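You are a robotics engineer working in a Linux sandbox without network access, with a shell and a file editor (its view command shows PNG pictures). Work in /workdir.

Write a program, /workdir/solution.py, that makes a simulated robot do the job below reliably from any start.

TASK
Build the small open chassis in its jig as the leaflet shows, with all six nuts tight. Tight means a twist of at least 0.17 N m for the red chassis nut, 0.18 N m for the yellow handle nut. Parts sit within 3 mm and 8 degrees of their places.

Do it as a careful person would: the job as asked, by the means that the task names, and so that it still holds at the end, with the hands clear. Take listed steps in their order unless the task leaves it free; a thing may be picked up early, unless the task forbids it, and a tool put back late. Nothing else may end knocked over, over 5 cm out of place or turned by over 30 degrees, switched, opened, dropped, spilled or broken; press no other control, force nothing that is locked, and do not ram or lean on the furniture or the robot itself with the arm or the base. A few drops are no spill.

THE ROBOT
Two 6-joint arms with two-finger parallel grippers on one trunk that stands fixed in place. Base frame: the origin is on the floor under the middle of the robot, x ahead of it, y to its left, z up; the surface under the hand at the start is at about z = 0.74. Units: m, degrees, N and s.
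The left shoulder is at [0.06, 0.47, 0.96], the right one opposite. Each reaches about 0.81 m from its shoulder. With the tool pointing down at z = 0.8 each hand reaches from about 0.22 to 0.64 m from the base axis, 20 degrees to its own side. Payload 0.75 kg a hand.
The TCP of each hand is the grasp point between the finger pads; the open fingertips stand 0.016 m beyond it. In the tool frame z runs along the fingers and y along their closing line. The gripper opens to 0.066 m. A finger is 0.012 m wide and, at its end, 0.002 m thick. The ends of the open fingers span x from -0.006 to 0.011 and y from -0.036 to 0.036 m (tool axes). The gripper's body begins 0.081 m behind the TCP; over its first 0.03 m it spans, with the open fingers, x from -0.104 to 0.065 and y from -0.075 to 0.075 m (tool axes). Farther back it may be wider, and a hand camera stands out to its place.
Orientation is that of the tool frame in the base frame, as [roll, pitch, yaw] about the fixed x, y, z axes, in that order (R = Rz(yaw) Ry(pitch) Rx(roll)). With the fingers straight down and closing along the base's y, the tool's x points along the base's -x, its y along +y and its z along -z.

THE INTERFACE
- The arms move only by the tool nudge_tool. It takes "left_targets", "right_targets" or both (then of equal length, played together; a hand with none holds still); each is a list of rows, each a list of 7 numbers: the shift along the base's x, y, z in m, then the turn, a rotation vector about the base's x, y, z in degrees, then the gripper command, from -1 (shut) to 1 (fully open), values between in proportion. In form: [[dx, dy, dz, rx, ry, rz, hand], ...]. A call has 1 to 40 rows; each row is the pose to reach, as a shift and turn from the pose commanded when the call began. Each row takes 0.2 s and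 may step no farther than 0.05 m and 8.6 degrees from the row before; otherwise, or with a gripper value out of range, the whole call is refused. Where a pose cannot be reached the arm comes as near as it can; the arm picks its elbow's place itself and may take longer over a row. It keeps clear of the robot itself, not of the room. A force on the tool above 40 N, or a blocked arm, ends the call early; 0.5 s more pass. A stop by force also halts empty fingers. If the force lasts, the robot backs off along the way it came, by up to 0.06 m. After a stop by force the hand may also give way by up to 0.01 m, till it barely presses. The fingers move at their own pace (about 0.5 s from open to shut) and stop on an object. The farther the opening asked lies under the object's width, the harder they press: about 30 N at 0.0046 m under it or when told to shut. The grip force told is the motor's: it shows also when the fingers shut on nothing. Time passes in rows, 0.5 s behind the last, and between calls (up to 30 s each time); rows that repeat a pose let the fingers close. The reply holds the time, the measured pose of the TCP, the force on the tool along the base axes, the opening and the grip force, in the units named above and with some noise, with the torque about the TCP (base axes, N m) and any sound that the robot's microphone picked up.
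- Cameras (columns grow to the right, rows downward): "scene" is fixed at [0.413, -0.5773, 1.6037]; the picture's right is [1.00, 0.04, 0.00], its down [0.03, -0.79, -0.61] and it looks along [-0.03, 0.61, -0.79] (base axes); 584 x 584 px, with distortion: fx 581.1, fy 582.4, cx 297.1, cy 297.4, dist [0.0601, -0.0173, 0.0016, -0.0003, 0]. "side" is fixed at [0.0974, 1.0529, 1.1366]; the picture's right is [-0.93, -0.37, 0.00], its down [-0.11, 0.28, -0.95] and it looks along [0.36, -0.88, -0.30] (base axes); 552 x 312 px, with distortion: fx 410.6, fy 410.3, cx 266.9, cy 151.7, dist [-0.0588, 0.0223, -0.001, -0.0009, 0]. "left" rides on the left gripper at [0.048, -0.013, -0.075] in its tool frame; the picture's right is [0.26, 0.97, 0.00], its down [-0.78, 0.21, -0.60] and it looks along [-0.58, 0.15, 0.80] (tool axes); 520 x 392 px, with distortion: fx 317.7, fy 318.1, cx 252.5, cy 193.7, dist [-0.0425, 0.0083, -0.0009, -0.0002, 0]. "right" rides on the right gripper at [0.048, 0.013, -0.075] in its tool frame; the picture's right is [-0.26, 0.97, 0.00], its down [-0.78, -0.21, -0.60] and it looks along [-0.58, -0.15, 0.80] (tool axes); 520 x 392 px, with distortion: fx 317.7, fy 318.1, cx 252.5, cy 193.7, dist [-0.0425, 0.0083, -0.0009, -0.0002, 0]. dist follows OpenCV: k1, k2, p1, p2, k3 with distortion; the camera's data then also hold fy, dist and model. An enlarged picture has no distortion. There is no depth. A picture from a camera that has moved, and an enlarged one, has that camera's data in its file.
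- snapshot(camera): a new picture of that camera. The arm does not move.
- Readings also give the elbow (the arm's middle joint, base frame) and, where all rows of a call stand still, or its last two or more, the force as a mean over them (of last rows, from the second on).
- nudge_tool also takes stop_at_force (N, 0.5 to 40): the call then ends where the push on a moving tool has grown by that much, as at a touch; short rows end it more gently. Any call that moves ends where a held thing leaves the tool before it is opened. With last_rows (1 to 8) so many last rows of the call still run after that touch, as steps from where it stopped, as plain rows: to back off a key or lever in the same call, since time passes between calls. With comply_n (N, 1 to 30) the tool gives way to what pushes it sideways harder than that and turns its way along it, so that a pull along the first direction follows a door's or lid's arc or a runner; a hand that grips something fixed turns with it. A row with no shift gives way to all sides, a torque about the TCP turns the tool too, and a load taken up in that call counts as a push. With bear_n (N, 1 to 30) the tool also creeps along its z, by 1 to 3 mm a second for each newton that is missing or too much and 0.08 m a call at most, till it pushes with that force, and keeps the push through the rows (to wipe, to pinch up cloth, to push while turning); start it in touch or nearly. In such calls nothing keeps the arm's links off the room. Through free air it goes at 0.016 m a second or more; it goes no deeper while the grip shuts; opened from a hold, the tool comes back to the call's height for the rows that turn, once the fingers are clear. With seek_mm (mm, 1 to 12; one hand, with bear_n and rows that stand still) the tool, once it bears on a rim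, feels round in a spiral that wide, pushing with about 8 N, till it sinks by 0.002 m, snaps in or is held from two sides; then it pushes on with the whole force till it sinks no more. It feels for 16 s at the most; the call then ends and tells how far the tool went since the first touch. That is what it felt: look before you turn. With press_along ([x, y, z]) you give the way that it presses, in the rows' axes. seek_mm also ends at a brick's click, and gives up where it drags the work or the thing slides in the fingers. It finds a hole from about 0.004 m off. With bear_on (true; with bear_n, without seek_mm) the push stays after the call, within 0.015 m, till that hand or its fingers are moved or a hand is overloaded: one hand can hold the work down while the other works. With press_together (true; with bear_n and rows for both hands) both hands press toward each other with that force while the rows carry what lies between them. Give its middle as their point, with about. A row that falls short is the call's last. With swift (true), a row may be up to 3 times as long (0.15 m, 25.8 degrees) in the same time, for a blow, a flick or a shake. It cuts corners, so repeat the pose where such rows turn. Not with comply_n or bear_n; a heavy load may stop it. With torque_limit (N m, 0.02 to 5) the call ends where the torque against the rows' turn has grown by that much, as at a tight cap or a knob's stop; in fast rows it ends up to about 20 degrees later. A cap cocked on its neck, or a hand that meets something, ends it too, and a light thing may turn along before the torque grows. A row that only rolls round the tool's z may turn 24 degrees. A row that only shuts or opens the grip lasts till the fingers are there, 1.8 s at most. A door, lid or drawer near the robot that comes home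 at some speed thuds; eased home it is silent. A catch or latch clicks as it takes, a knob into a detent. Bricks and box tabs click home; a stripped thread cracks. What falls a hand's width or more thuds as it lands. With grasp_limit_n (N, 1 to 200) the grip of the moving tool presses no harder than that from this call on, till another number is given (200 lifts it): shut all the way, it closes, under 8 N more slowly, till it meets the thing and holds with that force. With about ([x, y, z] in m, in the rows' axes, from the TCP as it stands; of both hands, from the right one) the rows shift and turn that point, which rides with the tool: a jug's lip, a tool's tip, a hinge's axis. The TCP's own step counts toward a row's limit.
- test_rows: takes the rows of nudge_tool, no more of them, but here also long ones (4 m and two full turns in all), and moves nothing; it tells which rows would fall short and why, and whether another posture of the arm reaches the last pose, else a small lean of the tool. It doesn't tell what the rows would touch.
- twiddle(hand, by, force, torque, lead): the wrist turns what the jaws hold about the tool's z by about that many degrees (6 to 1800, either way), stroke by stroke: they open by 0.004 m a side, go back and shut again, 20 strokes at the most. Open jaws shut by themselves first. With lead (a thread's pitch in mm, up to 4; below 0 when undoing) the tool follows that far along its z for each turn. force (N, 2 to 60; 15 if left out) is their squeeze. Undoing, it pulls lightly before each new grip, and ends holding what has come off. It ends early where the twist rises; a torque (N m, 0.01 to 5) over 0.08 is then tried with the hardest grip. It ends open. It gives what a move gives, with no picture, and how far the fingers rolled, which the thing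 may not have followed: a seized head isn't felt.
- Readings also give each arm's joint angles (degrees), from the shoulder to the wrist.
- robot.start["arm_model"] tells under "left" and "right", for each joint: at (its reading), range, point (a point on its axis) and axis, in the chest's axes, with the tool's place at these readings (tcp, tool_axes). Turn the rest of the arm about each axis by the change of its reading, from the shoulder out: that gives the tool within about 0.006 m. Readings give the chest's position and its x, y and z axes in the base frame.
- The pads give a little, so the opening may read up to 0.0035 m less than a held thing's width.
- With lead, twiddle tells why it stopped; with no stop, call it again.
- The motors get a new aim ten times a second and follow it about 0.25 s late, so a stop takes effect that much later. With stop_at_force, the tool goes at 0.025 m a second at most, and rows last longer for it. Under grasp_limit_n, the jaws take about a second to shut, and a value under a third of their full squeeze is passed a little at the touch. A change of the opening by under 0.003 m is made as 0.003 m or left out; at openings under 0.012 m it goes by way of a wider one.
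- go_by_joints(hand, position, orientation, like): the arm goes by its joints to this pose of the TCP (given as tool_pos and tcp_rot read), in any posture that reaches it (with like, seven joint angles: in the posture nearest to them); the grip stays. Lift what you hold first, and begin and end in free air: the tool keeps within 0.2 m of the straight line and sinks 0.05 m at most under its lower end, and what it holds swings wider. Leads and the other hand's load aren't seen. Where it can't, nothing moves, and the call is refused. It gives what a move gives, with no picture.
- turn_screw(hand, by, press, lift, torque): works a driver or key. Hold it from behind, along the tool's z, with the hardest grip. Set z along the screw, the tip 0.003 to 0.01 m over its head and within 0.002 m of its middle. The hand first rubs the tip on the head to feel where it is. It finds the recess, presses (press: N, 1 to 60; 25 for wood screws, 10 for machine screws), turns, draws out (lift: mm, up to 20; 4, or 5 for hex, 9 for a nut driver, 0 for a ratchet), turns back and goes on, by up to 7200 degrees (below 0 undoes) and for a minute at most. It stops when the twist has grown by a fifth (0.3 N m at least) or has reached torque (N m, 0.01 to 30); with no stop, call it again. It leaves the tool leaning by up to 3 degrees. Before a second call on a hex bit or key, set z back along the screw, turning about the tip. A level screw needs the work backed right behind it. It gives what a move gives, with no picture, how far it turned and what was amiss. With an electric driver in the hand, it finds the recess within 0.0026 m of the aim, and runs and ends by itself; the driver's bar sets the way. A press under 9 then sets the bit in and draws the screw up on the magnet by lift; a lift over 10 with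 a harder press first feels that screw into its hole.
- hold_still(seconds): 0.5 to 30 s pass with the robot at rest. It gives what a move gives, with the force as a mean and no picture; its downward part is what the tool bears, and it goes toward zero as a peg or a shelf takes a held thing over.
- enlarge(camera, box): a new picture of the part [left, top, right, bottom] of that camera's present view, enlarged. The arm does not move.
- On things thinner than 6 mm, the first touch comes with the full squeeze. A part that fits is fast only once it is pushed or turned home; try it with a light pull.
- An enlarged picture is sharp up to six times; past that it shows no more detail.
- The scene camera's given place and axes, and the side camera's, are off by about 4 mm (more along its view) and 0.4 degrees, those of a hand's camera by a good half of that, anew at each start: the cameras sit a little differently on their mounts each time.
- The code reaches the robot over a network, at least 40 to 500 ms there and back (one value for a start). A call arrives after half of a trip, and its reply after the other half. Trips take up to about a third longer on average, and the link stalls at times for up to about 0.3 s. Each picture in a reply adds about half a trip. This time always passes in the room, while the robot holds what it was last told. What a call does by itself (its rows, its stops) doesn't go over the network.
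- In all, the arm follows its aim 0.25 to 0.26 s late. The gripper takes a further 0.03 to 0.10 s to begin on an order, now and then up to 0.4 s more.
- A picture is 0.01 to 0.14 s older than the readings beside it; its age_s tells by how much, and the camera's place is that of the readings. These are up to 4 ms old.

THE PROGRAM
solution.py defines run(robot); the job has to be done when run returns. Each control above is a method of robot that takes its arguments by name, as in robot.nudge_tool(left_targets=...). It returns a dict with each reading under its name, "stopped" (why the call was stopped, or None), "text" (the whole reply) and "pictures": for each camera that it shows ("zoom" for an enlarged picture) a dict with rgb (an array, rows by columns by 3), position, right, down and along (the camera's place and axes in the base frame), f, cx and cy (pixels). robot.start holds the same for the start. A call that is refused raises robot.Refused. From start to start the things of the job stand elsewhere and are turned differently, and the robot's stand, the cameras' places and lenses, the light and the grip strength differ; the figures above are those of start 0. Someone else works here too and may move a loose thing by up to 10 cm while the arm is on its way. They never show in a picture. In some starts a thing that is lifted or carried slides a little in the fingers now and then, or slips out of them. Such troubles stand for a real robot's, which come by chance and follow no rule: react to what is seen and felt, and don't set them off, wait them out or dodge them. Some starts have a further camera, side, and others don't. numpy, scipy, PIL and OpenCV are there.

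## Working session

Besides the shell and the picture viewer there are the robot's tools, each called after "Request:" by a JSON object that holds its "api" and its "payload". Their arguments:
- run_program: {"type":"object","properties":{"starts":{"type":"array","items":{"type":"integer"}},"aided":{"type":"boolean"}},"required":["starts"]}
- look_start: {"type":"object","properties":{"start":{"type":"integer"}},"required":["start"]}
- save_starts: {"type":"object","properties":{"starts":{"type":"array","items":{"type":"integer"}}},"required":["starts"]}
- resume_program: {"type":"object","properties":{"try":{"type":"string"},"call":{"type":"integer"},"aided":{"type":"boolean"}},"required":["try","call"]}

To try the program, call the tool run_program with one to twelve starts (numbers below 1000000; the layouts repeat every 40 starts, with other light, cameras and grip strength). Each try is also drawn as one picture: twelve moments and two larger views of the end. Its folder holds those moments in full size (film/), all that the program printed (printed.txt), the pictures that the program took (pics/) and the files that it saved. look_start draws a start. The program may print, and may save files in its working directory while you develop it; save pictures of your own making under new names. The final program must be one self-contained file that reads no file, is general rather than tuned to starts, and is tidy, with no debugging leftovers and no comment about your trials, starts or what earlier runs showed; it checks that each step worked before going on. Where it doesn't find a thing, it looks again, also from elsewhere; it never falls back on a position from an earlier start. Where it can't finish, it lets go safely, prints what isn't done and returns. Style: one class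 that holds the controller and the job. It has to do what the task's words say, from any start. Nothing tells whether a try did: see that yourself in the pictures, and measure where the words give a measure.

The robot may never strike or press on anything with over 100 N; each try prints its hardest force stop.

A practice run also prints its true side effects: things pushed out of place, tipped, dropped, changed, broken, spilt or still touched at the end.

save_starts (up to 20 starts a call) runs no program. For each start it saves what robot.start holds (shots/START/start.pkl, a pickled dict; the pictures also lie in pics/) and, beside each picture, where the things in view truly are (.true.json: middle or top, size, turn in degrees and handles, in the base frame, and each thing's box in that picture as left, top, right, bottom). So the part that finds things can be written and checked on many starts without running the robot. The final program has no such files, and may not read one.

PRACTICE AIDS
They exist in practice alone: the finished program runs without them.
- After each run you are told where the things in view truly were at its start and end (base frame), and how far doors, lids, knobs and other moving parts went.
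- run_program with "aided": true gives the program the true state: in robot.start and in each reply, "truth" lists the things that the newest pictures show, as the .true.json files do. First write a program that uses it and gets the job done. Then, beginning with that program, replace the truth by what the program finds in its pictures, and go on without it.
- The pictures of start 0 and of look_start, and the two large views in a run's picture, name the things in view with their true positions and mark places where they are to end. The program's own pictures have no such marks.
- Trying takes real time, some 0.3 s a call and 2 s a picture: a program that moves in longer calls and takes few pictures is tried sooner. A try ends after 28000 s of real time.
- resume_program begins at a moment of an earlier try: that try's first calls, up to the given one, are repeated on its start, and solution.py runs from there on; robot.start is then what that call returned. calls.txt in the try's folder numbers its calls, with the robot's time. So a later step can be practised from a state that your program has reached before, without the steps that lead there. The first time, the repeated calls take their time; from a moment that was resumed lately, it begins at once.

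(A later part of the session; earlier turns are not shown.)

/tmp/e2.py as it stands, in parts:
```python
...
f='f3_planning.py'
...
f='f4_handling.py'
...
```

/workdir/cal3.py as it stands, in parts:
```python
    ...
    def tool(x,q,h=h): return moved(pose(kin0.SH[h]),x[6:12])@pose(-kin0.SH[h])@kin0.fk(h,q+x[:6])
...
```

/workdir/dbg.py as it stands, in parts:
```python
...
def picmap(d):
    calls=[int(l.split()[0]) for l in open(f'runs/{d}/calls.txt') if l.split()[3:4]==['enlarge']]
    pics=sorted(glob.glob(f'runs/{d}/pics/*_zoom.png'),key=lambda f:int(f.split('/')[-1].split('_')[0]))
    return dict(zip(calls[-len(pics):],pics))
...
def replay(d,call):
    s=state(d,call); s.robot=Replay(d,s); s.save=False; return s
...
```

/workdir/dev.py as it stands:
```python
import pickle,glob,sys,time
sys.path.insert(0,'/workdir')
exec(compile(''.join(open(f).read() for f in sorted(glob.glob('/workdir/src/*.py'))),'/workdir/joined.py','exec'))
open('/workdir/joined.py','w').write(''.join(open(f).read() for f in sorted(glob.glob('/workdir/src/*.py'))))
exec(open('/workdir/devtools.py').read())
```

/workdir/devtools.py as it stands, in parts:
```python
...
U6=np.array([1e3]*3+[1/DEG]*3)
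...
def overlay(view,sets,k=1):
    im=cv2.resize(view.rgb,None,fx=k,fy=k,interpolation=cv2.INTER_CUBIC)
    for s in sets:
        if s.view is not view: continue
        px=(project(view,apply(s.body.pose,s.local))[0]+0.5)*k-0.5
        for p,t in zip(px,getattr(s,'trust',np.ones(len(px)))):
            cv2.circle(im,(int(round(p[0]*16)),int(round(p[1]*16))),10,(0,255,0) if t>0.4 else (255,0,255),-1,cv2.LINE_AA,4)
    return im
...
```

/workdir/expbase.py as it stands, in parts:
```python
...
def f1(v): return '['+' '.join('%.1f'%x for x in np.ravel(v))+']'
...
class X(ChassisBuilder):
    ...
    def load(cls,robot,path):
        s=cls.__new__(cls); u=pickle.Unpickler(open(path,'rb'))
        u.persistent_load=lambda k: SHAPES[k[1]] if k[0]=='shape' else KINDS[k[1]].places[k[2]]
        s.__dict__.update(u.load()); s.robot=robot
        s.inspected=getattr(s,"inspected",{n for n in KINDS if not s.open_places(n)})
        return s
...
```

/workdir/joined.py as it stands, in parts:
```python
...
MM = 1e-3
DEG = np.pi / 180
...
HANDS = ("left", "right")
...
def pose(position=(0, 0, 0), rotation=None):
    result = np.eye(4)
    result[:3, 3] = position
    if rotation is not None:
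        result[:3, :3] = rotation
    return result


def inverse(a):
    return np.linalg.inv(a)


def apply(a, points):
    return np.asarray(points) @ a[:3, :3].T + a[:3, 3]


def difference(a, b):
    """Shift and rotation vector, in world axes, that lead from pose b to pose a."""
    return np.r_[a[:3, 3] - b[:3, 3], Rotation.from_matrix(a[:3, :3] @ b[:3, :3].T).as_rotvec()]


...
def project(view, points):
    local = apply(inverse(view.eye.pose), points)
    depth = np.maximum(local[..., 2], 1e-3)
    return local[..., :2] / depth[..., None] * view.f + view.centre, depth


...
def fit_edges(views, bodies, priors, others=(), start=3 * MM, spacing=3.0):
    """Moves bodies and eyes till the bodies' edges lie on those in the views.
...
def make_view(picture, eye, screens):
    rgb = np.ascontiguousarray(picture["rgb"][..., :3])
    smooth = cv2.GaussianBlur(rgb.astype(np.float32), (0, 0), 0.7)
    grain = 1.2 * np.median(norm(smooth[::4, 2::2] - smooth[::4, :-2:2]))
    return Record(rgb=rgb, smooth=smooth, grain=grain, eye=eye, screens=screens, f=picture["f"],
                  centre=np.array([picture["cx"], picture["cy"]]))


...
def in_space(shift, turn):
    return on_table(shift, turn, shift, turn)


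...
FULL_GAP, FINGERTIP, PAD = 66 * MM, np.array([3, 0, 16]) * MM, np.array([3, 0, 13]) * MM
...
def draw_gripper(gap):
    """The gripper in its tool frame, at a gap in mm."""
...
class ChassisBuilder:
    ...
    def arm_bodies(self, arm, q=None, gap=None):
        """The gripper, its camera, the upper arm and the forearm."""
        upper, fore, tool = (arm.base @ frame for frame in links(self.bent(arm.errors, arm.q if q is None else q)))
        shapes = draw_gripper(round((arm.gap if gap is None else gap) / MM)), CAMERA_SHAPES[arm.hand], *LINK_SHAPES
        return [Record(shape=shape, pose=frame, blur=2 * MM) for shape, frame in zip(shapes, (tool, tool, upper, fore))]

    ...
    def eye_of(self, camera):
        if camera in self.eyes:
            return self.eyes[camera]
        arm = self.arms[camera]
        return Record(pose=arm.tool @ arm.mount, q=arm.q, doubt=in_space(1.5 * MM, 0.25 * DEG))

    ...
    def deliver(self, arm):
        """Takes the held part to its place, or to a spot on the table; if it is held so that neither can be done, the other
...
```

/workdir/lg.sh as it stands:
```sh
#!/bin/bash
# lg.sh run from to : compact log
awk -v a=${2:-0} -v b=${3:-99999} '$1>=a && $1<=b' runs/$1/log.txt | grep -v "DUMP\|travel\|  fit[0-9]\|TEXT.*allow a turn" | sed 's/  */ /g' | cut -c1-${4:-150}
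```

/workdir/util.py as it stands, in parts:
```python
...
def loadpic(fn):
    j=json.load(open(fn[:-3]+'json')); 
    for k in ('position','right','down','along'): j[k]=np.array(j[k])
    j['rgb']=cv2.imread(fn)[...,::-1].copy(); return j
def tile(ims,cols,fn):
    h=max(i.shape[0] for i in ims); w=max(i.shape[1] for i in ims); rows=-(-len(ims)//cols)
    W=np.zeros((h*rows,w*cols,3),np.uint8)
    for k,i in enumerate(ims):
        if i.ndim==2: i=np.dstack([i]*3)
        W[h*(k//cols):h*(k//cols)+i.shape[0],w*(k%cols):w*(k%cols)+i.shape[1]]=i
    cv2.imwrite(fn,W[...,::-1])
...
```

```bash
cd /workdir; ./lg.sh 034_start126 60 131 190 | head -30; ./lg.sh 034_start126 745 830 170 | head -30
```

```text
 60 170s measured foot [-2.2 -1.9 16.1 -0.1 0.9 -0.0] F [0.8 -1.5 2.3] gap 4.4
 61 172s settle 1 q3 49 [1.0 -0.8 4.2 0.3 0.1 -0.3]
 64 172s measured foot [1.3 -1.1 7.4 0.8 1.5 -0.2] F [-4.9 6.4 3.6] gap 4.4
 74 183s settle 10 q3 52 [0.6 -0.9 3.8 -0.1 0.8 -0.2]
 78 184s measured foot [-0.7 0.6 0.6 1.7 2.9 0.1] F [-7.4 8.3 2.2] gap 4.4
 83 188s measured foot [-0.3 0.3 0.1 -0.0 -0.2 -0.1] F [15.3 -14.5 -5.5] gap 12.3
 83 188s DELIVERED foot [59.9 -89.6 8.3 0.0 0.0 89.9] True
 84 190s PLAN foot left cost 0.5 w 24.0 tip [0.0 0.0 7.9] lean 5 from [-140.5 43.3 -0.0 0.0 0.0 21.4] to [-59.9 -90.1 8.3 0.0 0.0 0.0] 0.1s
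 93 206s settle 1 q3 106 [2.6 -3.1 6.0 -1.0 -0.5 0.0]
 96 211s picked gap 23.0 sq 33.2 tips in part [-0.0 -1.4 8.9]
 101 218s measured foot [3.6 1.3 14.7 -0.4 0.3 0.2] F [1.6 -1.8 3.7] gap 23.0
 106 224s settle 5 q3 51 [0.7 -0.8 3.7 -0.2 0.3 -0.2]
 109 224s measured foot [0.7 -0.9 6.5 0.1 0.4 -0.2] F [-1.2 1.8 -1.9] gap 23.0
 109 224s settle 0 q3 51 [0.7 -0.9 3.4 0.1 0.4 -0.2]
 113 226s measured foot [0.3 -0.3 2.5 0.4 0.6 -0.4] F [-8.5 11.0 6.1] gap 23.0
 117 229s measured foot [0.3 -0.4 2.6 0.5 0.7 -0.3] F [-5.4 5.5 7.5] gap 23.0
 121 231s measured foot [0.2 -0.5 9.8 0.0 0.6 -0.4] F [9.7 -11.7 -7.0] gap 23.0
 123 233s settle 2 q3 51 [0.7 -1.0 3.7 -0.1 0.5 -0.4]
 126 233s measured foot [0.9 -1.2 6.9 0.0 0.5 -0.3] F [-10.4 13.7 1.4] gap 23.0
 126 233s settle 0 q3 51 [0.9 -1.2 3.7 0.0 0.5 -0.3]
 130 236s measured foot [0.1 -0.4 2.5 0.3 0.7 -0.1] F [1.4 -1.6 4.2] gap 23.0
 746 840s measured foot [0.2 -0.4 2.4 0.0 -0.2 0.3] F [11.6 -14.6 -1.5] gap 23.0
 750 841s measured foot [-0.7 0.4 8.6 0.2 0.0 0.2] F [1.4 -2.2 -6.8] gap 23.0
 750 841s SETBACK RuntimeError('the foot does not enter its place') < next_step:2350 next_step:2187 deliver:2313 deliver:1913 insert:1936
 757 852s measured foot [-1.5 -2.2 15.8 -0.6 -0.5 0.4] F [1.2 -1.5 3.8] gap 23.0
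 761 857s DELIVERED foot [-189.2 -122.0 0.0 0.0 0.0 22.2] False
 762 858s PLAN foot right cost 0.7 w 24.0 tip [0.0 0.0 8.4] lean 10 from [59.1 -243.8 0.0 0.0 0.0 18.5] to [-59.9 -90.1 8.3 0.0 0.0 0.0] 0.1s
 773 886s settle 3 q3 64 [1.0 1.1 4.9 -0.0 -0.2 0.1]
 776 890s picked gap 23.0 sq 32.7 tips in part [-0.6 -0.1 7.7]
 781 897s measured foot [-0.1 0.0 15.0 0.2 -0.2 -0.1] F [3.0 2.8 3.9] gap 23.0
 782 898s settle 1 q3 52 [0.9 1.7 5.9 0.7 -0.4 -0.2]
 785 898s measured foot [0.8 1.3 9.5 -2.4 0.4 -0.1] F [-1.3 -2.0 3.3] gap 23.0
 790 904s settle 5 q3 55 [1.3 1.2 5.7 -1.0 -0.8 -0.5]
 793 904s measured foot [1.1 1.8 8.5 -2.0 -0.5 -0.6] F [-6.4 -8.9 0.2] gap 23.0
 793 904s settle 0 q3 55 [1.1 1.8 5.4 -2.0 -0.5 -0.6]
 797 906s measured foot [-0.2 -0.1 0.7 1.7 -0.8 -0.0] F [-7.7 -11.8 3.2] gap 23.0
 802 910s measured foot [-0.2 -0.1 -0.0 -0.1 0.0 -0.6] F [13.0 17.3 -6.1] gap 29.8
 802 910s DELIVERED foot [-60.0 -90.2 8.3 0.0 0.0 89.4] True
 803 912s PLAN foot left cost 1.0 w 6.0 tip [0.0 0.0 25.0] lean 0 from [-189.2 -122.0 0.0 0.0 0.0 22.2] to [59.9 90.1 8.2 0.0 0.0 0.0] 0.0s
 814 940s settle 1 q3 62 [1.2 -2.6 6.3 -0.6 -0.2 0.1]
 817 945s picked gap 4.4 sq 33.3 tips in part [-0.2 -0.7 25.5]
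 822 952s measured foot [2.5 -1.0 19.5 0.2 -1.9 1.0] F [1.3 -0.4 3.6] gap 4.4
```

```bash
cd /workdir; grep "fit[0-9]" runs/034_start126/log.txt | awk '$1>=84 && $1<=140' | cut -c1-150; cat st.py
```

```text
  91   203s     fit8 foot m=0.69 n=179 d [0.1 -0.6 -0.0 0.0 -0.0 -1.5] sd [0.2 0.2 0.0 0.0 0.0 0.3] eyes [0.7] [0.7 1.9 1.3 0.0 0.2 0.1] 0.1s
 101   218s     fit9 foot m=0.69 n=225 d [3.8 3.0 0.6 -0.5 0.4 0.3] sd [0.1 0.1 0.1 0.3 0.2 0.4] eyes [0.68, 0.74, 0.74] [1.6 2.3 0.2 0.2 0.4 -0.0] 0.
 109   224s     fit10 foot m=0.69 n=232 d [0.1 -0.1 -0.4 0.3 0.1 -0.1] sd [0.1 0.1 0.1 0.3 0.2 0.4] eyes [0.71, 0.69, 0.73] [0.3 -0.2 -0.1 0.1 0.1 -0.
 113   226s     fit11 foot m=0.70 n=220 d [0.1 0.1 0.4 0.1 0.1 -0.1] sd [0.1 0.1 0.1 0.3 0.2 0.4] eyes [0.7, 0.68, 0.74] [0.1 -0.1 0.5 0.1 -0.0 0.0] 0
 117   229s     fit12 foot m=0.70 n=220 d [-0.1 -0.0 0.0 0.0 0.0 0.0] sd [0.1 0.1 0.1 0.3 0.2 0.5] eyes [0.71, 0.68, 0.74] [-0.0 -0.1 0.0 0.0 0.0 -0.0
 121   231s     fit13 foot m=0.69 n=235 d [0.0 0.1 -0.2 -0.2 -0.0 -0.0] sd [0.1 0.1 0.1 0.3 0.2 0.4] eyes [0.7, 0.7, 0.74] [0.1 0.2 -0.3 -0.1 0.0 -0.0
 126   233s     fit14 foot m=0.68 n=230 d [0.1 0.1 0.1 0.2 -0.0 0.1] sd [0.1 0.1 0.1 0.3 0.2 0.4] eyes [0.7, 0.68, 0.73] [0.1 0.0 0.2 0.1 -0.0 -0.0] 0
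 130   236s     fit15 foot m=0.69 n=221 d [0.1 -0.1 0.0 0.0 -0.0 0.2] sd [0.1 0.1 0.1 0.3 0.2 0.4] eyes [0.7, 0.68, 0.74] [0.1 -0.1 0.1 0.0 -0.0 0.0] 
 134   238s     fit16 foot m=0.69 n=220 d [-0.1 -0.2 0.1 -0.0 0.0 -0.3] sd [0.1 0.1 0.1 0.3 0.2 0.4] eyes [0.7, 0.68, 0.74] [-0.1 -0.2 0.1 0.0 -0.0 0.
 138   247s     fit17 foot m=0.69 n=217 d [-0.1 0.3 -0.4 0.0 -0.0 0.2] sd [0.1 0.1 0.1 0.3 0.2 0.4] eyes [0.7, 0.68, 0.74] [-0.0 0.3 -0.3 -0.0 0.0 -0.
import sys,cv2,numpy as np
d=sys.argv[1]; ims=[cv2.imread(f'runs/{d}/fit{int(k):03d}.jpg') for k in sys.argv[2:]]
w=max(i.shape[1] for i in ims); ims=[np.pad(i,((0,0),(0,w-i.shape[1]),(0,0))) for i in ims]
cv2.imwrite('/tmp/v.png',np.vstack(ims))
```

```bash
cd /workdir; python3 st.py 034_start126 12 17; cat r2.py | head -30
```

```text
from dbg import *
d,c0,a,b,hand=sys.argv[1],int(sys.argv[2]),int(sys.argv[3]),int(sys.argv[4]),sys.argv[5]
s=replay(d,c0); arm=s.arms[hand]; print('extra',f1(arm.extra.T/DEG),'errors',f1(arm.errors[:6]/DEG))
for k in range(a,b):
    if k not in s.robot.replies: continue
    r=s.robot.replies[k]; ChassisBuilder.read(s,r)
    print(k,"%.1f"%r["time_s"],"%.1f"%(arm.gap*1e3),np.round(arm.q/DEG,2),f1((apply(arm.tool,PAD)-s.jig.pose[:3,3])*1e3),'F',f1(arm.force),[l[:110] for l in r['text'].split('\n') if 'reach' in l])
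```

View /tmp/v.png

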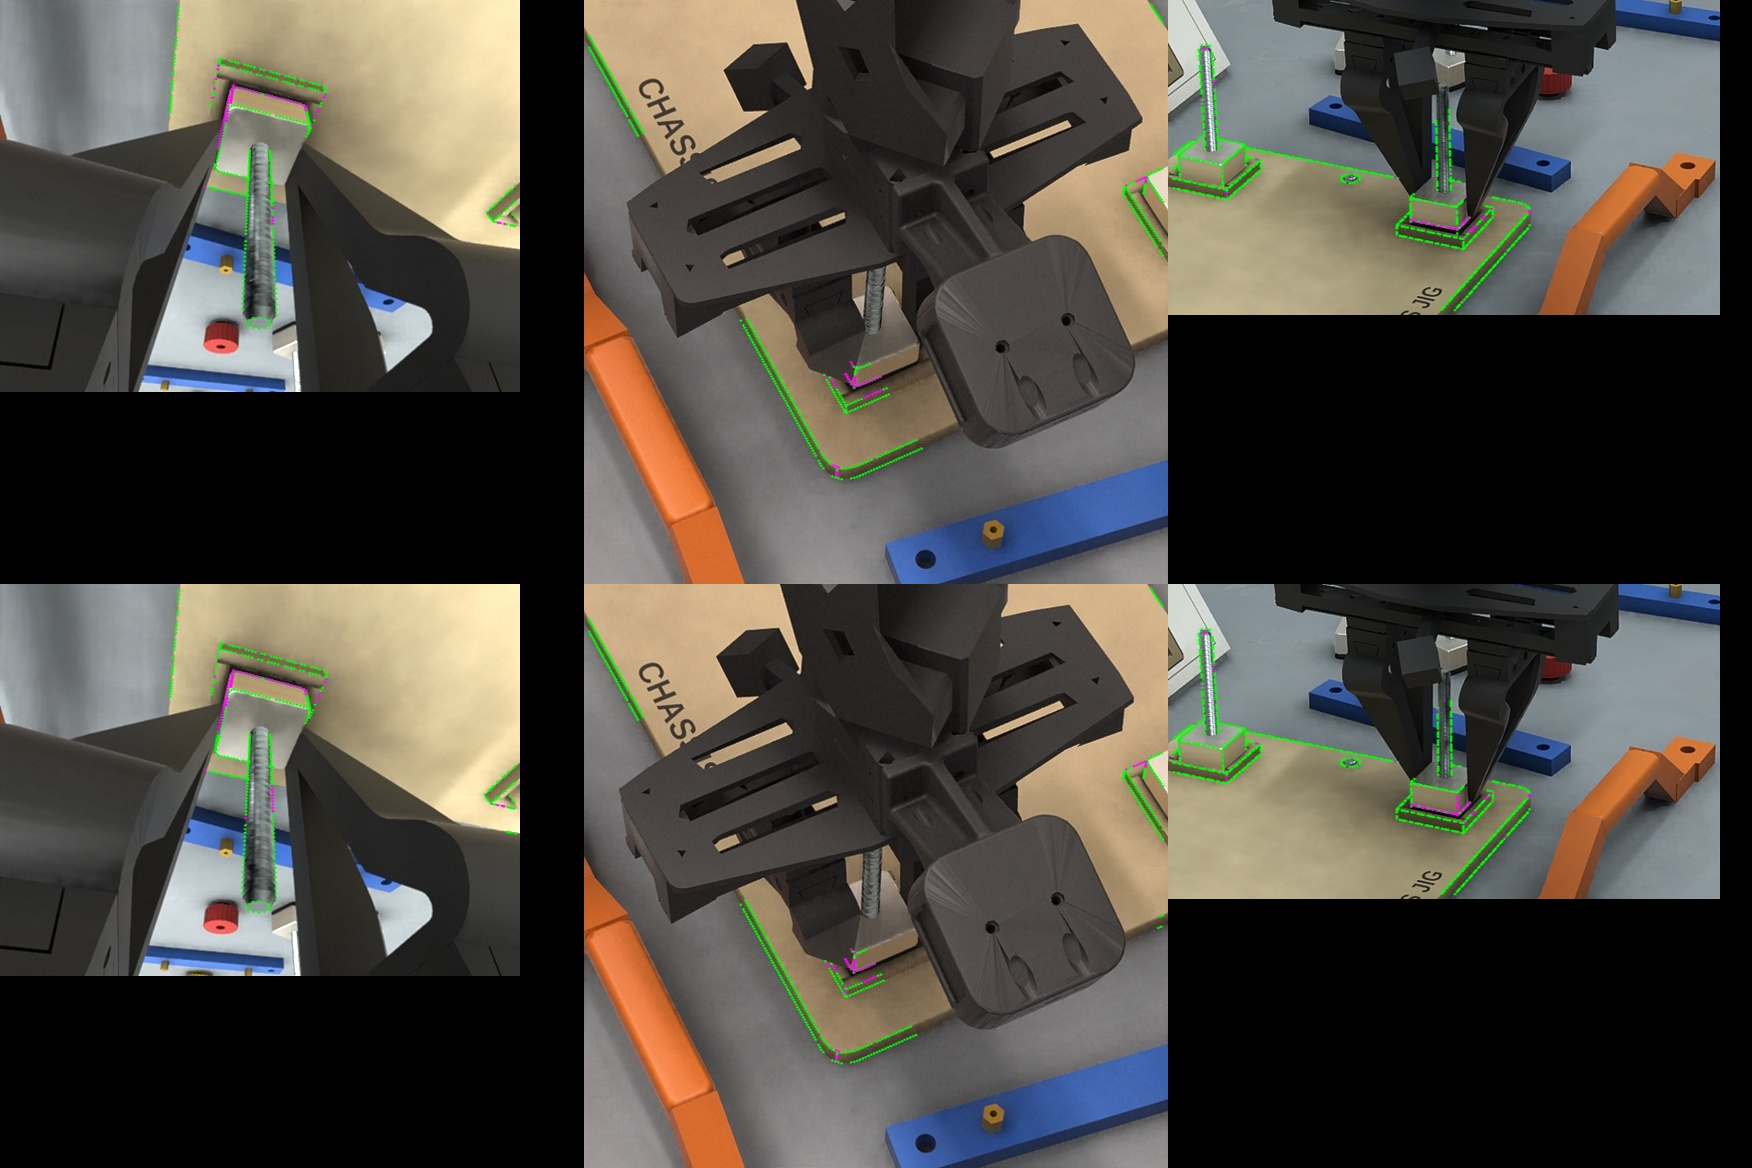

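```bash
cd /workdir; cat dbg.py; cat devtools.py; ls runs/034_start126 | grep state | sort -t_ -k2 -n | head; sed -n 1,202p src/e_arm.py | grep -n "FINGERTIP\|def draw_gripper" 
```

```text
from dev import *
exec(open('/workdir/expbase.py').read())
def log(*a): print(*a)
def state(d,call): return X.load(Record(),glob.glob(f'runs/{d}/state_{call}_*')[0])

from util import loadpic
def picmap(d):
    calls=[int(l.split()[0]) for l in open(f'runs/{d}/calls.txt') if l.split()[3:4]==['enlarge']]
    pics=sorted(glob.glob(f'runs/{d}/pics/*_zoom.png'),key=lambda f:int(f.split('/')[-1].split('_')[0]))
    return dict(zip(calls[-len(pics):],pics))
class Replay:
    """gives stored replies by call number"""
    class Refused(Exception): pass
    def __init__(s,d,x):
        s.pics=picmap(d); s.x=x; s.replies={}
        if os.path.exists(f'runs/{d}/replies.pkl'):
            f=open(f'runs/{d}/replies.pkl','rb')
            try:
                while True: k,r=pickle.load(f); s.replies[k]=r
            except EOFError: pass
    def enlarge(s,**k): return dict(pictures=dict(zoom=loadpic(s.pics[s.x.ncall])))
    def __getattr__(s,name):
        return lambda **k: s.replies[s.x.ncall]
def replay(d,call):
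    s=state(d,call); s.robot=Replay(d,s); s.save=False; return s
def at_picture(s,arm,call):
    p=loadpic(s.robot.pics[call]); arm.q=joints_for(inverse(arm.shoulder)@camera_pose(p)@inverse(arm.given_mount)); s.update_tool(arm); s.ncall=call-1
import pickle,glob,sys,time,json,os
sys.path.insert(0,'/workdir')
from util import tile, plot
np.set_printoptions(precision=2,suppress=True,linewidth=200)
U6=np.array([1e3]*3+[1/DEG]*3)
def undist(p):
    if p.get('dist') is None: return p
    K=np.array([[p['f'],0,p['cx']],[0,p['fy'],p['cy']],[0,0,1]]); K2=K.copy(); K2[1,1]=p['f']
    q=dict(p); q['rgb']=cv2.undistort(p['rgb'],K,np.array(p['dist']),None,K2); q['dist']=None; return q
def overlay(view,sets,k=1):
    im=cv2.resize(view.rgb,None,fx=k,fy=k,interpolation=cv2.INTER_CUBIC)
    for s in sets:
        if s.view is not view: continue
        px=(project(view,apply(s.body.pose,s.local))[0]+0.5)*k-0.5
        for p,t in zip(px,getattr(s,'trust',np.ones(len(px)))):
            cv2.circle(im,(int(round(p[0]*16)),int(round(p[1]*16))),10,(0,255,0) if t>0.4 else (255,0,255),-1,cv2.LINE_AA,4)
    return im
NAMES={'chassis foot':'foot','long black rail':'long','black cross rail':'cross','silver upright':'upright','blue board carrier':'carrier','orange carrying handle':'handle','red chassis nut':'red','yellow handle nut':'yellow'}
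def true_bodies(things):
    return [new_body(NAMES[t['name']],pose([*t['centre'][:2],0.74],rot_z(t['yaw']*DEG))) for t in things if t['name'] in NAMES]
_logf=[None]
def log(*a):
    if _logf[0] is None: _logf[0]=open('log.txt','w')
    print(*a,file=_logf[0],flush=True)
state_45_140.8_0.pkl
state_56_162.7_-53.pkl
state_84_189.7_-44.pkl
state_97_211.8_-49.pkl
state_309_413.3_-52.pkl
state_311_417.4_-52.pkl
state_520_613.3_-52.pkl
state_522_617.5_-52.pkl
state_751_843.1_-52.pkl
state_753_847.2_-52.pkl
8:FULL_GAP, FINGERTIP, PAD = 66 * MM, np.array([3, 0, 16]) * MM, np.array([3, 0, 13]) * MM
90:def draw_gripper(gap):
162:            poses.append(hold.frame @ pose(np.array([x, 0, hold.tip + 5 * MM * abs(np.sin(lean))]) - turn @ FINGERTIP, turn))
```

```bash
cd /workdir; cat src/e_arm.py
```

```text
# ---------------------------------------------------------------- the arms (shoulder at the origin, six joints)

UPPER_ARM, KINK, FOREARM, WRIST = np.hypot(0.3, 0.06), np.arctan2(0.3, 0.06), 0.3, 0.2
TOOL_AXES = rot_y(90 * DEG)
LOWEST = np.array([-170, -95, 16, -150, 12, -168]) * DEG
HIGHEST = np.array([170, 69, 170, 150, 121, 168]) * DEG
FOLDED = np.array([0, -35, 120, 0, 80, 0]) * DEG
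FULL_GAP, FINGERTIP, PAD = 66 * MM, np.array([3, 0, 16]) * MM, np.array([3, 0, 13]) * MM


def links(q):
    """Frames of the upper arm, the forearm and the tool; the first two run along their x."""
    upper = rot_z(q[0]) @ rot_y(q[1] - KINK)
    fore = rot_z(q[0]) @ rot_y(q[1] + q[2] - 90 * DEG)
    hand = fore @ rot_x(q[3]) @ rot_y(q[4]) @ rot_x(q[5])
    elbow = upper[:, 0] * UPPER_ARM
    return pose(rotation=upper), pose(elbow, fore), pose(elbow + fore[:, 0] * FOREARM + hand[:, 0] * WRIST, hand @ TOOL_AXES)


def forward(q):
    return links(q)[2]


def joints_for(tool):
    """Joint angles for one tool pose or a stack of them; too far off, the arm is stretched toward it."""
    wrist = tool[..., :3, 3] - WRIST * tool[..., :3, 2]
    swing, span = np.arctan2(wrist[..., 1], wrist[..., 0]), norm(wrist)
    rise = np.arcsin(wrist[..., 2] / span)
    rise = rise + np.arccos(np.clip((UPPER_ARM ** 2 + span ** 2 - FOREARM ** 2) / (2 * UPPER_ARM * span), -1, 1))
    bend = np.pi - np.arccos(np.clip((UPPER_ARM ** 2 + FOREARM ** 2 - span ** 2) / (2 * UPPER_ARM * FOREARM), -1, 1))
    fore = Rotation.from_euler("ZY", np.stack([swing, bend - rise], -1).reshape(-1, 2)).as_matrix()
    m = np.swapaxes(fore.reshape(tool[..., :3, :3].shape), -1, -2) @ tool[..., :3, :3] @ TOOL_AXES.T
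    return np.stack([swing, KINK - rise, bend + 90 * DEG - KINK, np.arctan2(m[..., 1, 0], -m[..., 2, 0]),
                     np.arccos(np.clip(m[..., 0, 0], -1, 1)), np.arctan2(m[..., 0, 1], m[..., 0, 2])], -1)


def leeway(q):
    """How far the joints stay from their limits."""
    return np.minimum(q - LOWEST, HIGHEST - q).min(-1)


def joint_axes(q):
    """A point on each joint's axis, the axes, and the tool's pose."""
    upper, fore, tool = links(q)
    wrist = tool[:3, 3] - WRIST * tool[:3, 2]
    points = np.array([0 * EZ, 0 * EZ, fore[:3, 3], wrist, wrist, wrist])
    pitch = fore[:3, :3] @ rot_x(q[3])[:, 1]
    return points, np.array([EZ, upper[:3, 1], upper[:3, 1], fore[:3, 0], pitch, tool[:3, 2]]), tool


def jacobian(q):
    points, axes, tool = joint_axes(q)
    return np.hstack([np.cross(axes, tool[:3, 3] - points), axes]).T


def loads(q):
    """The turning load of the arm's weight on each joint, as weight times lever in rough units."""
    points, axes, tool = joint_axes(q)
    masses = ((points[2], 0.45, 2), (points[3], 1.0, 3), (apply(tool, [-0.02, 0, -0.11]), 1.2, 6))
    return sum(weight * (np.cross(spot - points, -EZ) * axes).sum(1) * (np.arange(6) < count) for spot, weight, count in masses)


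SAG = np.array([0, 1.0, 0.6, 5.0, 2.0, 5.0]) * DEG
FRICTION = np.array([0.14, 0.2, 0.19, 0.1, 0.13, 0.15]) * DEG
SLACK = np.array([0.05, 0.03, 0.05, 0.12, 0.08, 0.15]) * DEG
LOAD_FRICTION = np.array([0, 0.5, 0.45, 0.1, 0.5, 0.2])


def trailing(q, way):
    """By how much the soft joints come to rest beside their aim after moving the given way."""
    sag = SAG * loads(q)
    return sag - way * (FRICTION + LOAD_FRICTION * np.abs(sag))


def grip_for(gap):
    return float(np.clip(2 * gap / FULL_GAP - 1, -1, 1))


def tool_turn(yaw, lean=0.0):
    """Fingers down and closing square to the yaw, their tips leant toward it."""
    return rot_z(yaw) @ rot_y(-lean) @ np.diag([-1.0, 1.0, -1.0])


def backed(tool, distance):
    """A tool pose drawn up and back in the fingers' plane, so that its camera still sees where they were."""
    return pose(tool[:3, 3] + distance * (0.45 * (EZ - tool[2, 1] * tool[:3, 1]) - 0.55 * tool[:3, 2]), tool[:3, :3])


@functools.lru_cache(maxsize=None)
def draw_gripper(gap):
    """The gripper in its tool frame, at a gap in mm."""
    shape = new_shape()
    for k in (-1, 1):
        def section(x0, x1, y0, y1, z):
            return (x0, x1, *sorted((k * (gap / 2 + y0), k * (gap / 2 + y1))), z)
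        add_wedge(shape, section(-2, 8, 0.08, 1.7, 16), section(-18.6, 17.1, 4.7, 22.1, -30))
        add_wedge(shape, section(-18.6, 17.1, 4.7, 22.1, -30), section(-30, 26, 6, 26, -52), edges=False)
        add_wedge(shape, section(-30, 26, 6, 26, -52), section(-30, 26, 0, 26, -74), edges=False)
    add_solid(shape, rectangle(-25, 25, -77, 77), -100, -76)
    add_solid(shape, rectangle(-112, -25, -30, 30), -140, -90)
    add_solid(shape, rectangle(-35, 35, -40, 40), -215, -100)
    return finish(shape, 15 * MM)


def draw_camera(side):
    shape = new_shape()
    add_solid(shape, rectangle(25, 65, side * 12 - 15, side * 12 + 15), -100, -69)
    return finish(shape, 15 * MM)


def draw_link(length, radius):
    shape = new_shape()
    add_solid(shape, ring(0, 0, radius, 8), -0.5 * radius, length / MM + 0.5 * radius, pose(rotation=TOOL_AXES))
    return finish(shape, 30 * MM)


CAMERA_SHAPES = dict(left=draw_camera(-1), right=draw_camera(1))
LINK_SHAPES = draw_link(UPPER_ARM, 60), draw_link(FOREARM, 50)


def paced(length, step):
    """Distances along a way, at most a step apart, that start and end gently."""
    count = max(2, int(np.ceil(1.4 * length / step)))
    speeds = np.minimum(1.0, np.minimum(np.arange(1, count + 1) / 2, (np.arange(count, 0, -1) / 3.5) ** 1.5))
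    return np.cumsum(speeds) / speeds.sum() * length


def leg_lengths(postures):
    return np.maximum(norm(np.diff(postures, axis=0) * [0.55, 0.5, 0.4, 0.3, 0.35, 0.33]), 1e-6)


def sweep(postures, step=0.045):
    """Postures along straight legs in joint space."""
    ends = np.r_[0, np.cumsum(leg_lengths(postures))]
    distances = paced(ends[-1], step)
    return list(np.array([np.interp(distances, ends, column) for column in np.array(postures).T]).T)


def hoist(q, height):
    """Postures in which the tool rises; where the arm is too short to go straight up, the shoulder swings it."""
    postures, count = [q], int(height / 0.02) + 1
    for _ in range(count):
        q, tool = postures[-1], forward(postures[-1])
        straight = joints_for(raised(tool, height / count))
        fits = leeway(straight) >= min(leeway(q), 3 * DEG) and np.abs(straight - q).max() < 14 * DEG
        postures.append(straight if fits else q - np.eye(6)[1] * height / count / norm(tool[:2, 3]))
    return postures


def folded(q, share):
    """A posture with the hand drawn in toward the shoulder."""
    return q + share * (FOLDED - q) * [0, 1, 1, 1, 1, 0]


@functools.lru_cache(maxsize=None)
def grasps_for(name, toppled=False):
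    """Tool poses in a part's frame, the width that each spans, and how awkward it is."""
    poses, widths, costs = [], [], []
    for hold in (hold for hold in KINDS[name].holds if hold.toppled == toppled):
        for x, yaw, lean in itertools.product(hold.spots, hold.yaws, np.arange(-40, 56, 5) * DEG):
            turn = tool_turn(yaw, lean)
            poses.append(hold.frame @ pose(np.array([x, 0, hold.tip + 5 * MM * abs(np.sin(lean))]) - turn @ FINGERTIP, turn))
            widths.append(hold.width)
            costs.append(hold.cost + (lean / (28 * DEG)) ** 2 * (1 if lean >= 0 else 3) + (x / (45 * MM)) ** 2)
    return Record(name=name, toppled=toppled, poses=np.array(poses), widths=np.array(widths), costs=np.array(costs))


def strain(q):
    """How awkward postures are; infinite for those that cannot be taken."""
    cost = (np.maximum(52 * DEG - q[..., 2], 0) / (13 * DEG)) ** 2 + (np.maximum(6 * DEG - leeway(q), 0) / (4 * DEG)) ** 2
    return np.where(leeway(q) < 0, np.inf, cost + 0.1 * q[..., 5] ** 2)


# ---------------------------------------------------------------- keeping clear

def obstacles(bodies):
    return Record(points=np.vstack([apply(body.pose, body.shape.cloud) for body in bodies]), solids=world_solids(bodies))


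def point_distance(points, solids, limit):
    """About how near the points come to the solids, up to a limit."""
    planes, middles, reaches = solids
    points = points[((points > (middles - reaches[:, None]).min(0) - limit) &
                     (points < (middles + reaches[:, None]).max(0) + limit)).all(1)]
    squares = (points ** 2).sum(1)[:, None] - 2 * points @ middles.T + (middles ** 2).sum(1)
    point, solid = np.nonzero(squares < (reaches + limit) ** 2)
    outside = np.einsum("nkj,nj->nk", planes[solid, :, :3], points[point]) - planes[solid, :, 3]
    return outside.max(1).min(initial=limit)


def clearance(bodies, scene, limit=0.01):
    own = obstacles(bodies)
    return min(point_distance(scene.points, own.solids, limit), point_distance(own.points, scene.solids, limit))


def overlaps(part, others, pegged=False):
    """Whether a part would reach well into others; it is lifted a little, lest their faces lie flush.
    Pegged others may pass through its middle."""
    points = part.shape.cloud if pegged else np.vstack([part.shape.cloud, part.shape.middles])
    return bool(others) and point_distance(apply(raised(part.pose, 3 * MM), points), world_solids(others), MM) < -1.5 * MM
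```

```bash
cd /workdir; cat > r11.py <<'E'
from dbg import *
d='034_start126'
s=replay(d,97); arm=s.arms['left']
print('mount',f1(difference(arm.mount,arm.given_mount)*U6))
class Done(Exception): pass
om=X.measure
def m(s,a,part,goal,th=False):
    om(s,a,part,goal,th); print('   tips in part',f1(apply(inverse(a.grasp),FINGERTIP)*1e3), 'lean',np.arccos(-a.tool[2,2])/DEG)
    if s.ncall>=117:
        ims=[]
        for k,c in zip((2,1,0),('left','scene','side')):
            p=loadpic(s.robot.pics[s.ncall-k]); v=make_view(p,s.eye_of(c),[])
            g=s.arm_bodies(a)[0]
            K=3
            im=cv2.resize(v.rgb,None,fx=K,fy=K,interpolation=cv2.INTER_CUBIC)
            for sy in (-1,1):
                for x in (-2,8):
                    px=(project(v,apply(a.tool,np.array([[x*MM,sy*(a.gap/2+1*MM),16*MM]])))[0][0]+0.5)*K-0.5
                    cv2.circle(im,(int(px[0]),int(px[1])),3,(255,0,0),-1)
            c0=(project(v,part.pose[None,:3,3])[0][0]*K).astype(int)
            ims.append(im[max(0,c0[1]-280):c0[1]+200,max(0,c0[0]-240):c0[0]+240])
        tile(ims,3,'/tmp/v.png'); raise Done
X.measure=m
try: s.deliver(arm)
except Done: pass
E
OMP_NUM_THREADS=1 python3 r11.py | cut -c1-160
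```

```text
mount [-2.1 0.5 4.5 -0.2 0.0 0.1]
  98   218s   travel left [-51.6 56.9 51.2 -4.1 64.2 41.2] [0.1 0.3 -0.5 0.0 0.5 -0.0] 0.3s
 101   218s     fit9 foot m=0.69 n=225 d [3.8 3.0 0.6 -0.5 0.4 0.3] sd [0.1 0.1 0.1 0.3 0.2 0.4] eyes [0.68, 0.74, 0.74] [1.6 2.3 0.2 0.2 0.4 -0.0] 0.1s
 101   218s    measured foot [3.6 1.3 14.7 -0.4 0.3 0.2] F [1.6 -1.8 3.7] gap 23.0
   tips in part [-2.9 -1.8 8.2] lean 5.157219753759098
 106   224s     settle 5 q3 51 [0.7 -0.8 3.7 -0.2 0.3 -0.2]
 109   224s     fit10 foot m=0.69 n=232 d [0.1 -0.1 -0.4 0.3 0.1 -0.1] sd [0.1 0.1 0.1 0.3 0.2 0.4] eyes [0.71, 0.69, 0.73] [0.3 -0.2 -0.1 0.1 0.1 -0.1] 0.1s
 109   224s    measured foot [0.7 -0.9 6.5 0.1 0.4 -0.2] F [-1.2 1.8 -1.9] gap 23.0
   tips in part [-3.0 -1.8 8.4] lean 4.865602384365696
 109   224s     settle 0 q3 51 [0.7 -0.9 3.4 0.1 0.4 -0.2]
 113   226s     fit11 foot m=0.70 n=220 d [0.1 0.1 0.4 0.1 0.1 -0.1] sd [0.1 0.1 0.1 0.3 0.2 0.4] eyes [0.7, 0.68, 0.74] [0.1 -0.1 0.5 0.1 -0.0 0.0] 0.2s
 113   226s    measured foot [0.3 -0.3 2.5 0.4 0.6 -0.4] F [-8.5 11.0 6.1] gap 23.0
   tips in part [-2.9 -1.8 8.4] lean 4.639864863963912
 117   229s     fit12 foot m=0.70 n=220 d [-0.1 -0.0 0.0 0.0 0.0 0.0] sd [0.1 0.1 0.1 0.3 0.2 0.5] eyes [0.71, 0.68, 0.74] [-0.0 -0.1 0.0 0.0 0.0 -0.0] 0.3s
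 117   229s    measured foot [0.3 -0.4 2.6 0.5 0.7 -0.3] F [-5.4 5.5 7.5] gap 23.0
   tips in part [-2.9 -1.8 8.4] lean 4.531812591850187
```

View /tmp/v.png

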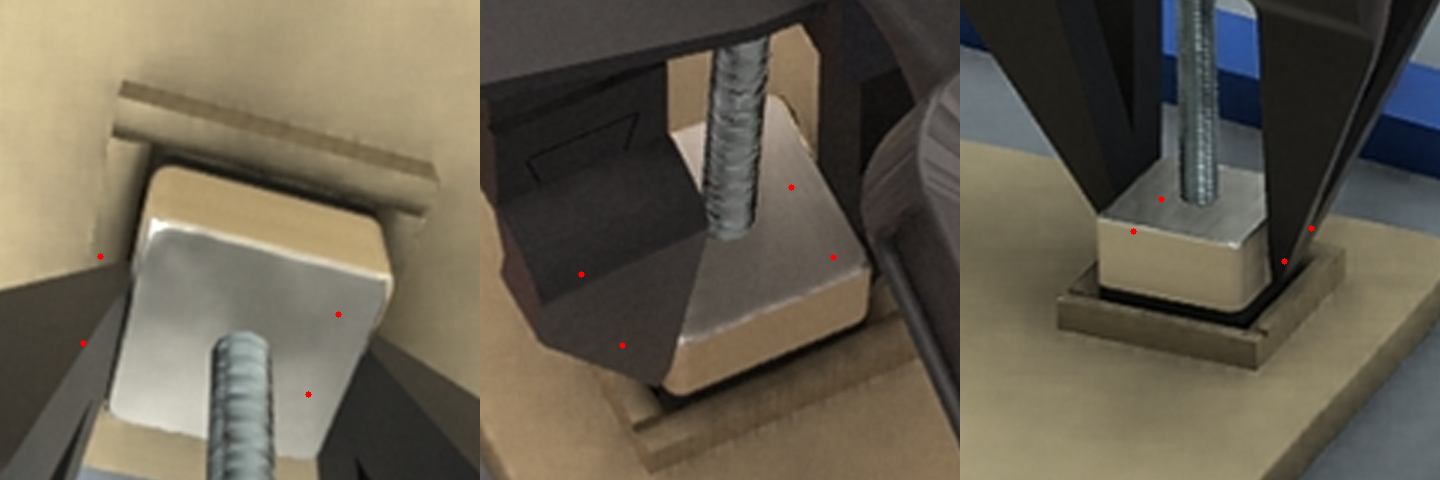

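```bash
cd /workdir; cat > r12.py <<'E'
from dbg import *
ims=[]
for d in sorted(glob.glob('runs/03[24]_*')):
    d=d[5:]; pm=picmap(d); ks=sorted(pm)[:2]
    st=sorted(glob.glob(f'runs/{d}/state_*'),key=lambda f:int(f.split('_')[-3]))
    s=X.load(Record(),st[0]); out=[]
    ys={h:[] for h in HANDS}
    for hand,k in zip(HANDS,ks):
        arm=s.arms[hand]; p=loadpic(pm[k]); eye=Record(pose=arm.given_mount); view=make_view(p,eye,[])
        fingers = Record(shape=draw_gripper(66.0), pose=np.eye(4))
        sets=fit_edges([view], [fingers], [(eye, arm.given_mount, in_space(1.7 * MM, 0.15 * DEG))], start=4 * MM)
        out.append(f'{hand} m={fingers.match:.2f} n={fingers.seen:.0f} '+f1(difference(eye.pose,arm.given_mount)*U6)+' sd'+f1(np.sqrt(np.diag(eye.covariance))[:3]*1e3))
        if d=='034_start126': ims.append(overlay(view,sets))
    print(d,*out)
tile(ims,2,'/tmp/v.png')
E
OMP_NUM_THREADS=1 python3 r12.py | cut -c1-190
```

```text
032_start15 left m=0.66 n=340 [0.1 -3.8 0.4 -0.1 0.0 0.1] sd[0.1 0.2 0.1] right m=0.67 n=350 [3.3 1.4 -2.0 0.1 0.1 0.1] sd[0.1 0.2 0.1]
032_start43 left m=0.68 n=353 [2.4 -0.4 -2.3 -0.1 0.1 -0.1] sd[0.1 0.2 0.1] right m=0.74 n=385 [0.3 1.7 -5.0 0.1 -0.0 0.0] sd[0.1 0.2 0.1]
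032_start46 left m=0.75 n=383 [-1.0 -2.0 1.0 0.1 -0.0 0.1] sd[0.1 0.2 0.1] right m=0.73 n=358 [-1.9 0.9 6.8 -0.0 -0.0 0.2] sd[0.1 0.2 0.1]
032_start50 left m=0.75 n=382 [-1.4 -1.8 -1.3 -0.2 -0.1 -0.0] sd[0.1 0.2 0.1] right m=0.74 n=371 [-2.1 1.1 1.6 -0.1 -0.0 0.0] sd[0.1 0.2 0.1]
032_start56 left m=0.76 n=389 [1.0 -1.4 0.0 -0.1 0.0 0.1] sd[0.1 0.2 0.1] right m=0.76 n=402 [2.8 2.3 -6.9 0.1 0.0 0.0] sd[0.1 0.2 0.1]
032_start81 left m=0.72 n=368 [-1.1 -0.4 -1.5 -0.0 -0.1 -0.1] sd[0.1 0.2 0.1] right m=0.75 n=383 [-1.3 2.9 -0.8 -0.1 -0.0 0.2] sd[0.1 0.2 0.1]
032_start84 left m=0.71 n=348 [-4.6 -2.4 4.7 -0.0 -0.0 0.0] sd[0.1 0.2 0.1] right m=0.75 n=380 [-2.6 2.6 -1.5 -0.0 -0.1 0.0] sd[0.1 0.2 0.1]
032_start87 left m=0.75 n=376 [-4.2 -0.9 -0.0 -0.1 -0.0 0.1] sd[0.1 0.2 0.1] right m=0.76 n=396 [0.3 0.8 -4.5 0.1 0.1 0.3] sd[0.1 0.2 0.1]
032_start88 left m=0.63 n=329 [0.0 -1.5 -2.9 -0.1 -0.0 -0.2] sd[0.1 0.2 0.1] right m=0.74 n=370 [-2.0 1.8 3.1 0.0 -0.1 0.1] sd[0.1 0.2 0.1]
032_start89 left m=0.71 n=362 [-2.9 -2.8 -2.9 -0.1 -0.0 -0.0] sd[0.1 0.2 0.1] right m=0.71 n=356 [-3.5 -0.7 1.1 -0.1 0.1 0.2] sd[0.1 0.2 0.1]
032_start91 left m=0.73 n=377 [1.0 -3.8 -0.8 0.2 0.2 -0.2] sd[0.1 0.2 0.1] right m=0.73 n=374 [1.8 -0.3 0.7 0.0 -0.0 -0.0] sd[0.1 0.2 0.1]
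032_start93 left m=0.73 n=362 [-3.3 -0.6 3.7 0.0 0.1 0.1] sd[0.1 0.2 0.1] right m=0.76 n=397 [1.2 0.0 -4.5 -0.0 -0.0 0.5] sd[0.1 0.2 0.1]
034_start120 left m=0.75 n=384 [2.9 0.4 -1.2 0.1 -0.0 -0.2] sd[0.1 0.2 0.1] right m=0.76 n=390 [-1.3 0.9 -1.2 0.1 0.0 0.0] sd[0.1 0.2 0.1]
034_start122 left m=0.75 n=382 [-1.6 -2.6 -0.9 -0.1 0.1 0.0] sd[0.1 0.2 0.1] right m=0.76 n=384 [-1.4 1.9 0.8 0.0 0.1 0.1] sd[0.1 0.2 0.1]
034_start125 left m=0.70 n=357 [-0.4 -1.7 1.3 -0.3 -0.0 -0.0] sd[0.1 0.2 0.1] right m=0.76 n=389 [0.9 2.5 -0.6 -0.2 -0.1 0.2] sd[0.1 0.2 0.1]
034_start126 left m=0.34 n=166 [-2.1 0.5 4.2 -0.2 0.0 0.1] sd[0.2 0.2 0.2] right m=0.73 n=376 [-1.4 0.0 -1.9 -0.1 -0.1 0.2] sd[0.1 0.2 0.1]
034_start129 left m=0.71 n=371 [1.4 -2.1 -3.2 -0.2 -0.1 0.0] sd[0.1 0.2 0.1] right m=0.72 n=374 [1.8 4.0 -0.6 -0.1 -0.0 0.1] sd[0.1 0.2 0.1]
034_start132 left m=0.73 n=365 [-2.6 0.5 1.6 -0.2 -0.2 -0.1] sd[0.1 0.2 0.1] right m=0.75 n=379 [-0.2 1.4 1.2 -0.1 0.1 0.1] sd[0.1 0.2 0.1]
034_start134 left m=0.66 n=337 [-1.7 -1.9 -1.6 -0.1 -0.1 -0.1] sd[0.1 0.2 0.1] right m=0.76 n=389 [-0.1 3.3 -2.0 0.1 -0.1 0.0] sd[0.1 0.2 0.1]
034_start135 left m=0.74 n=368 [-1.8 -1.8 4.9 -0.2 -0.0 0.2] sd[0.1 0.2 0.1] right m=0.69 n=360 [1.4 0.8 -2.8 0.1 -0.1 0.1] sd[0.1 0.2 0.1]
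034_start137 left m=0.73 n=376 [-0.6 0.1 -3.5 -0.3 -0.0 0.0] sd[0.1 0.2 0.1] right m=0.64 n=336 [2.7 1.0 -3.1 0.1 -0.1 -0.1] sd[0.1 0.2 0.1]
034_start138 left m=0.76 n=392 [-0.0 -2.1 -1.3 0.0 0.0 -0.1] sd[0.1 0.2 0.1] right m=0.76 n=388 [-2.8 -0.4 -2.4 -0.1 -0.1 0.1] sd[0.1 0.2 0.1]
034_start139 left m=0.75 n=385 [-0.3 -2.0 -0.3 -0.1 0.2 -0.2] sd[0.1 0.2 0.1] right m=0.75 n=381 [-1.5 3.4 1.4 0.0 0.1 -0.0] sd[0.1 0.2 0.1]
034_start50 left m=0.75 n=382 [-1.4 -1.8 -1.3 -0.2 -0.1 -0.0] sd[0.1 0.2 0.1] right m=0.74 n=371 [-2.1 1.1 1.6 -0.1 -0.0 0.0] sd[0.1 0.2 0.1]
```

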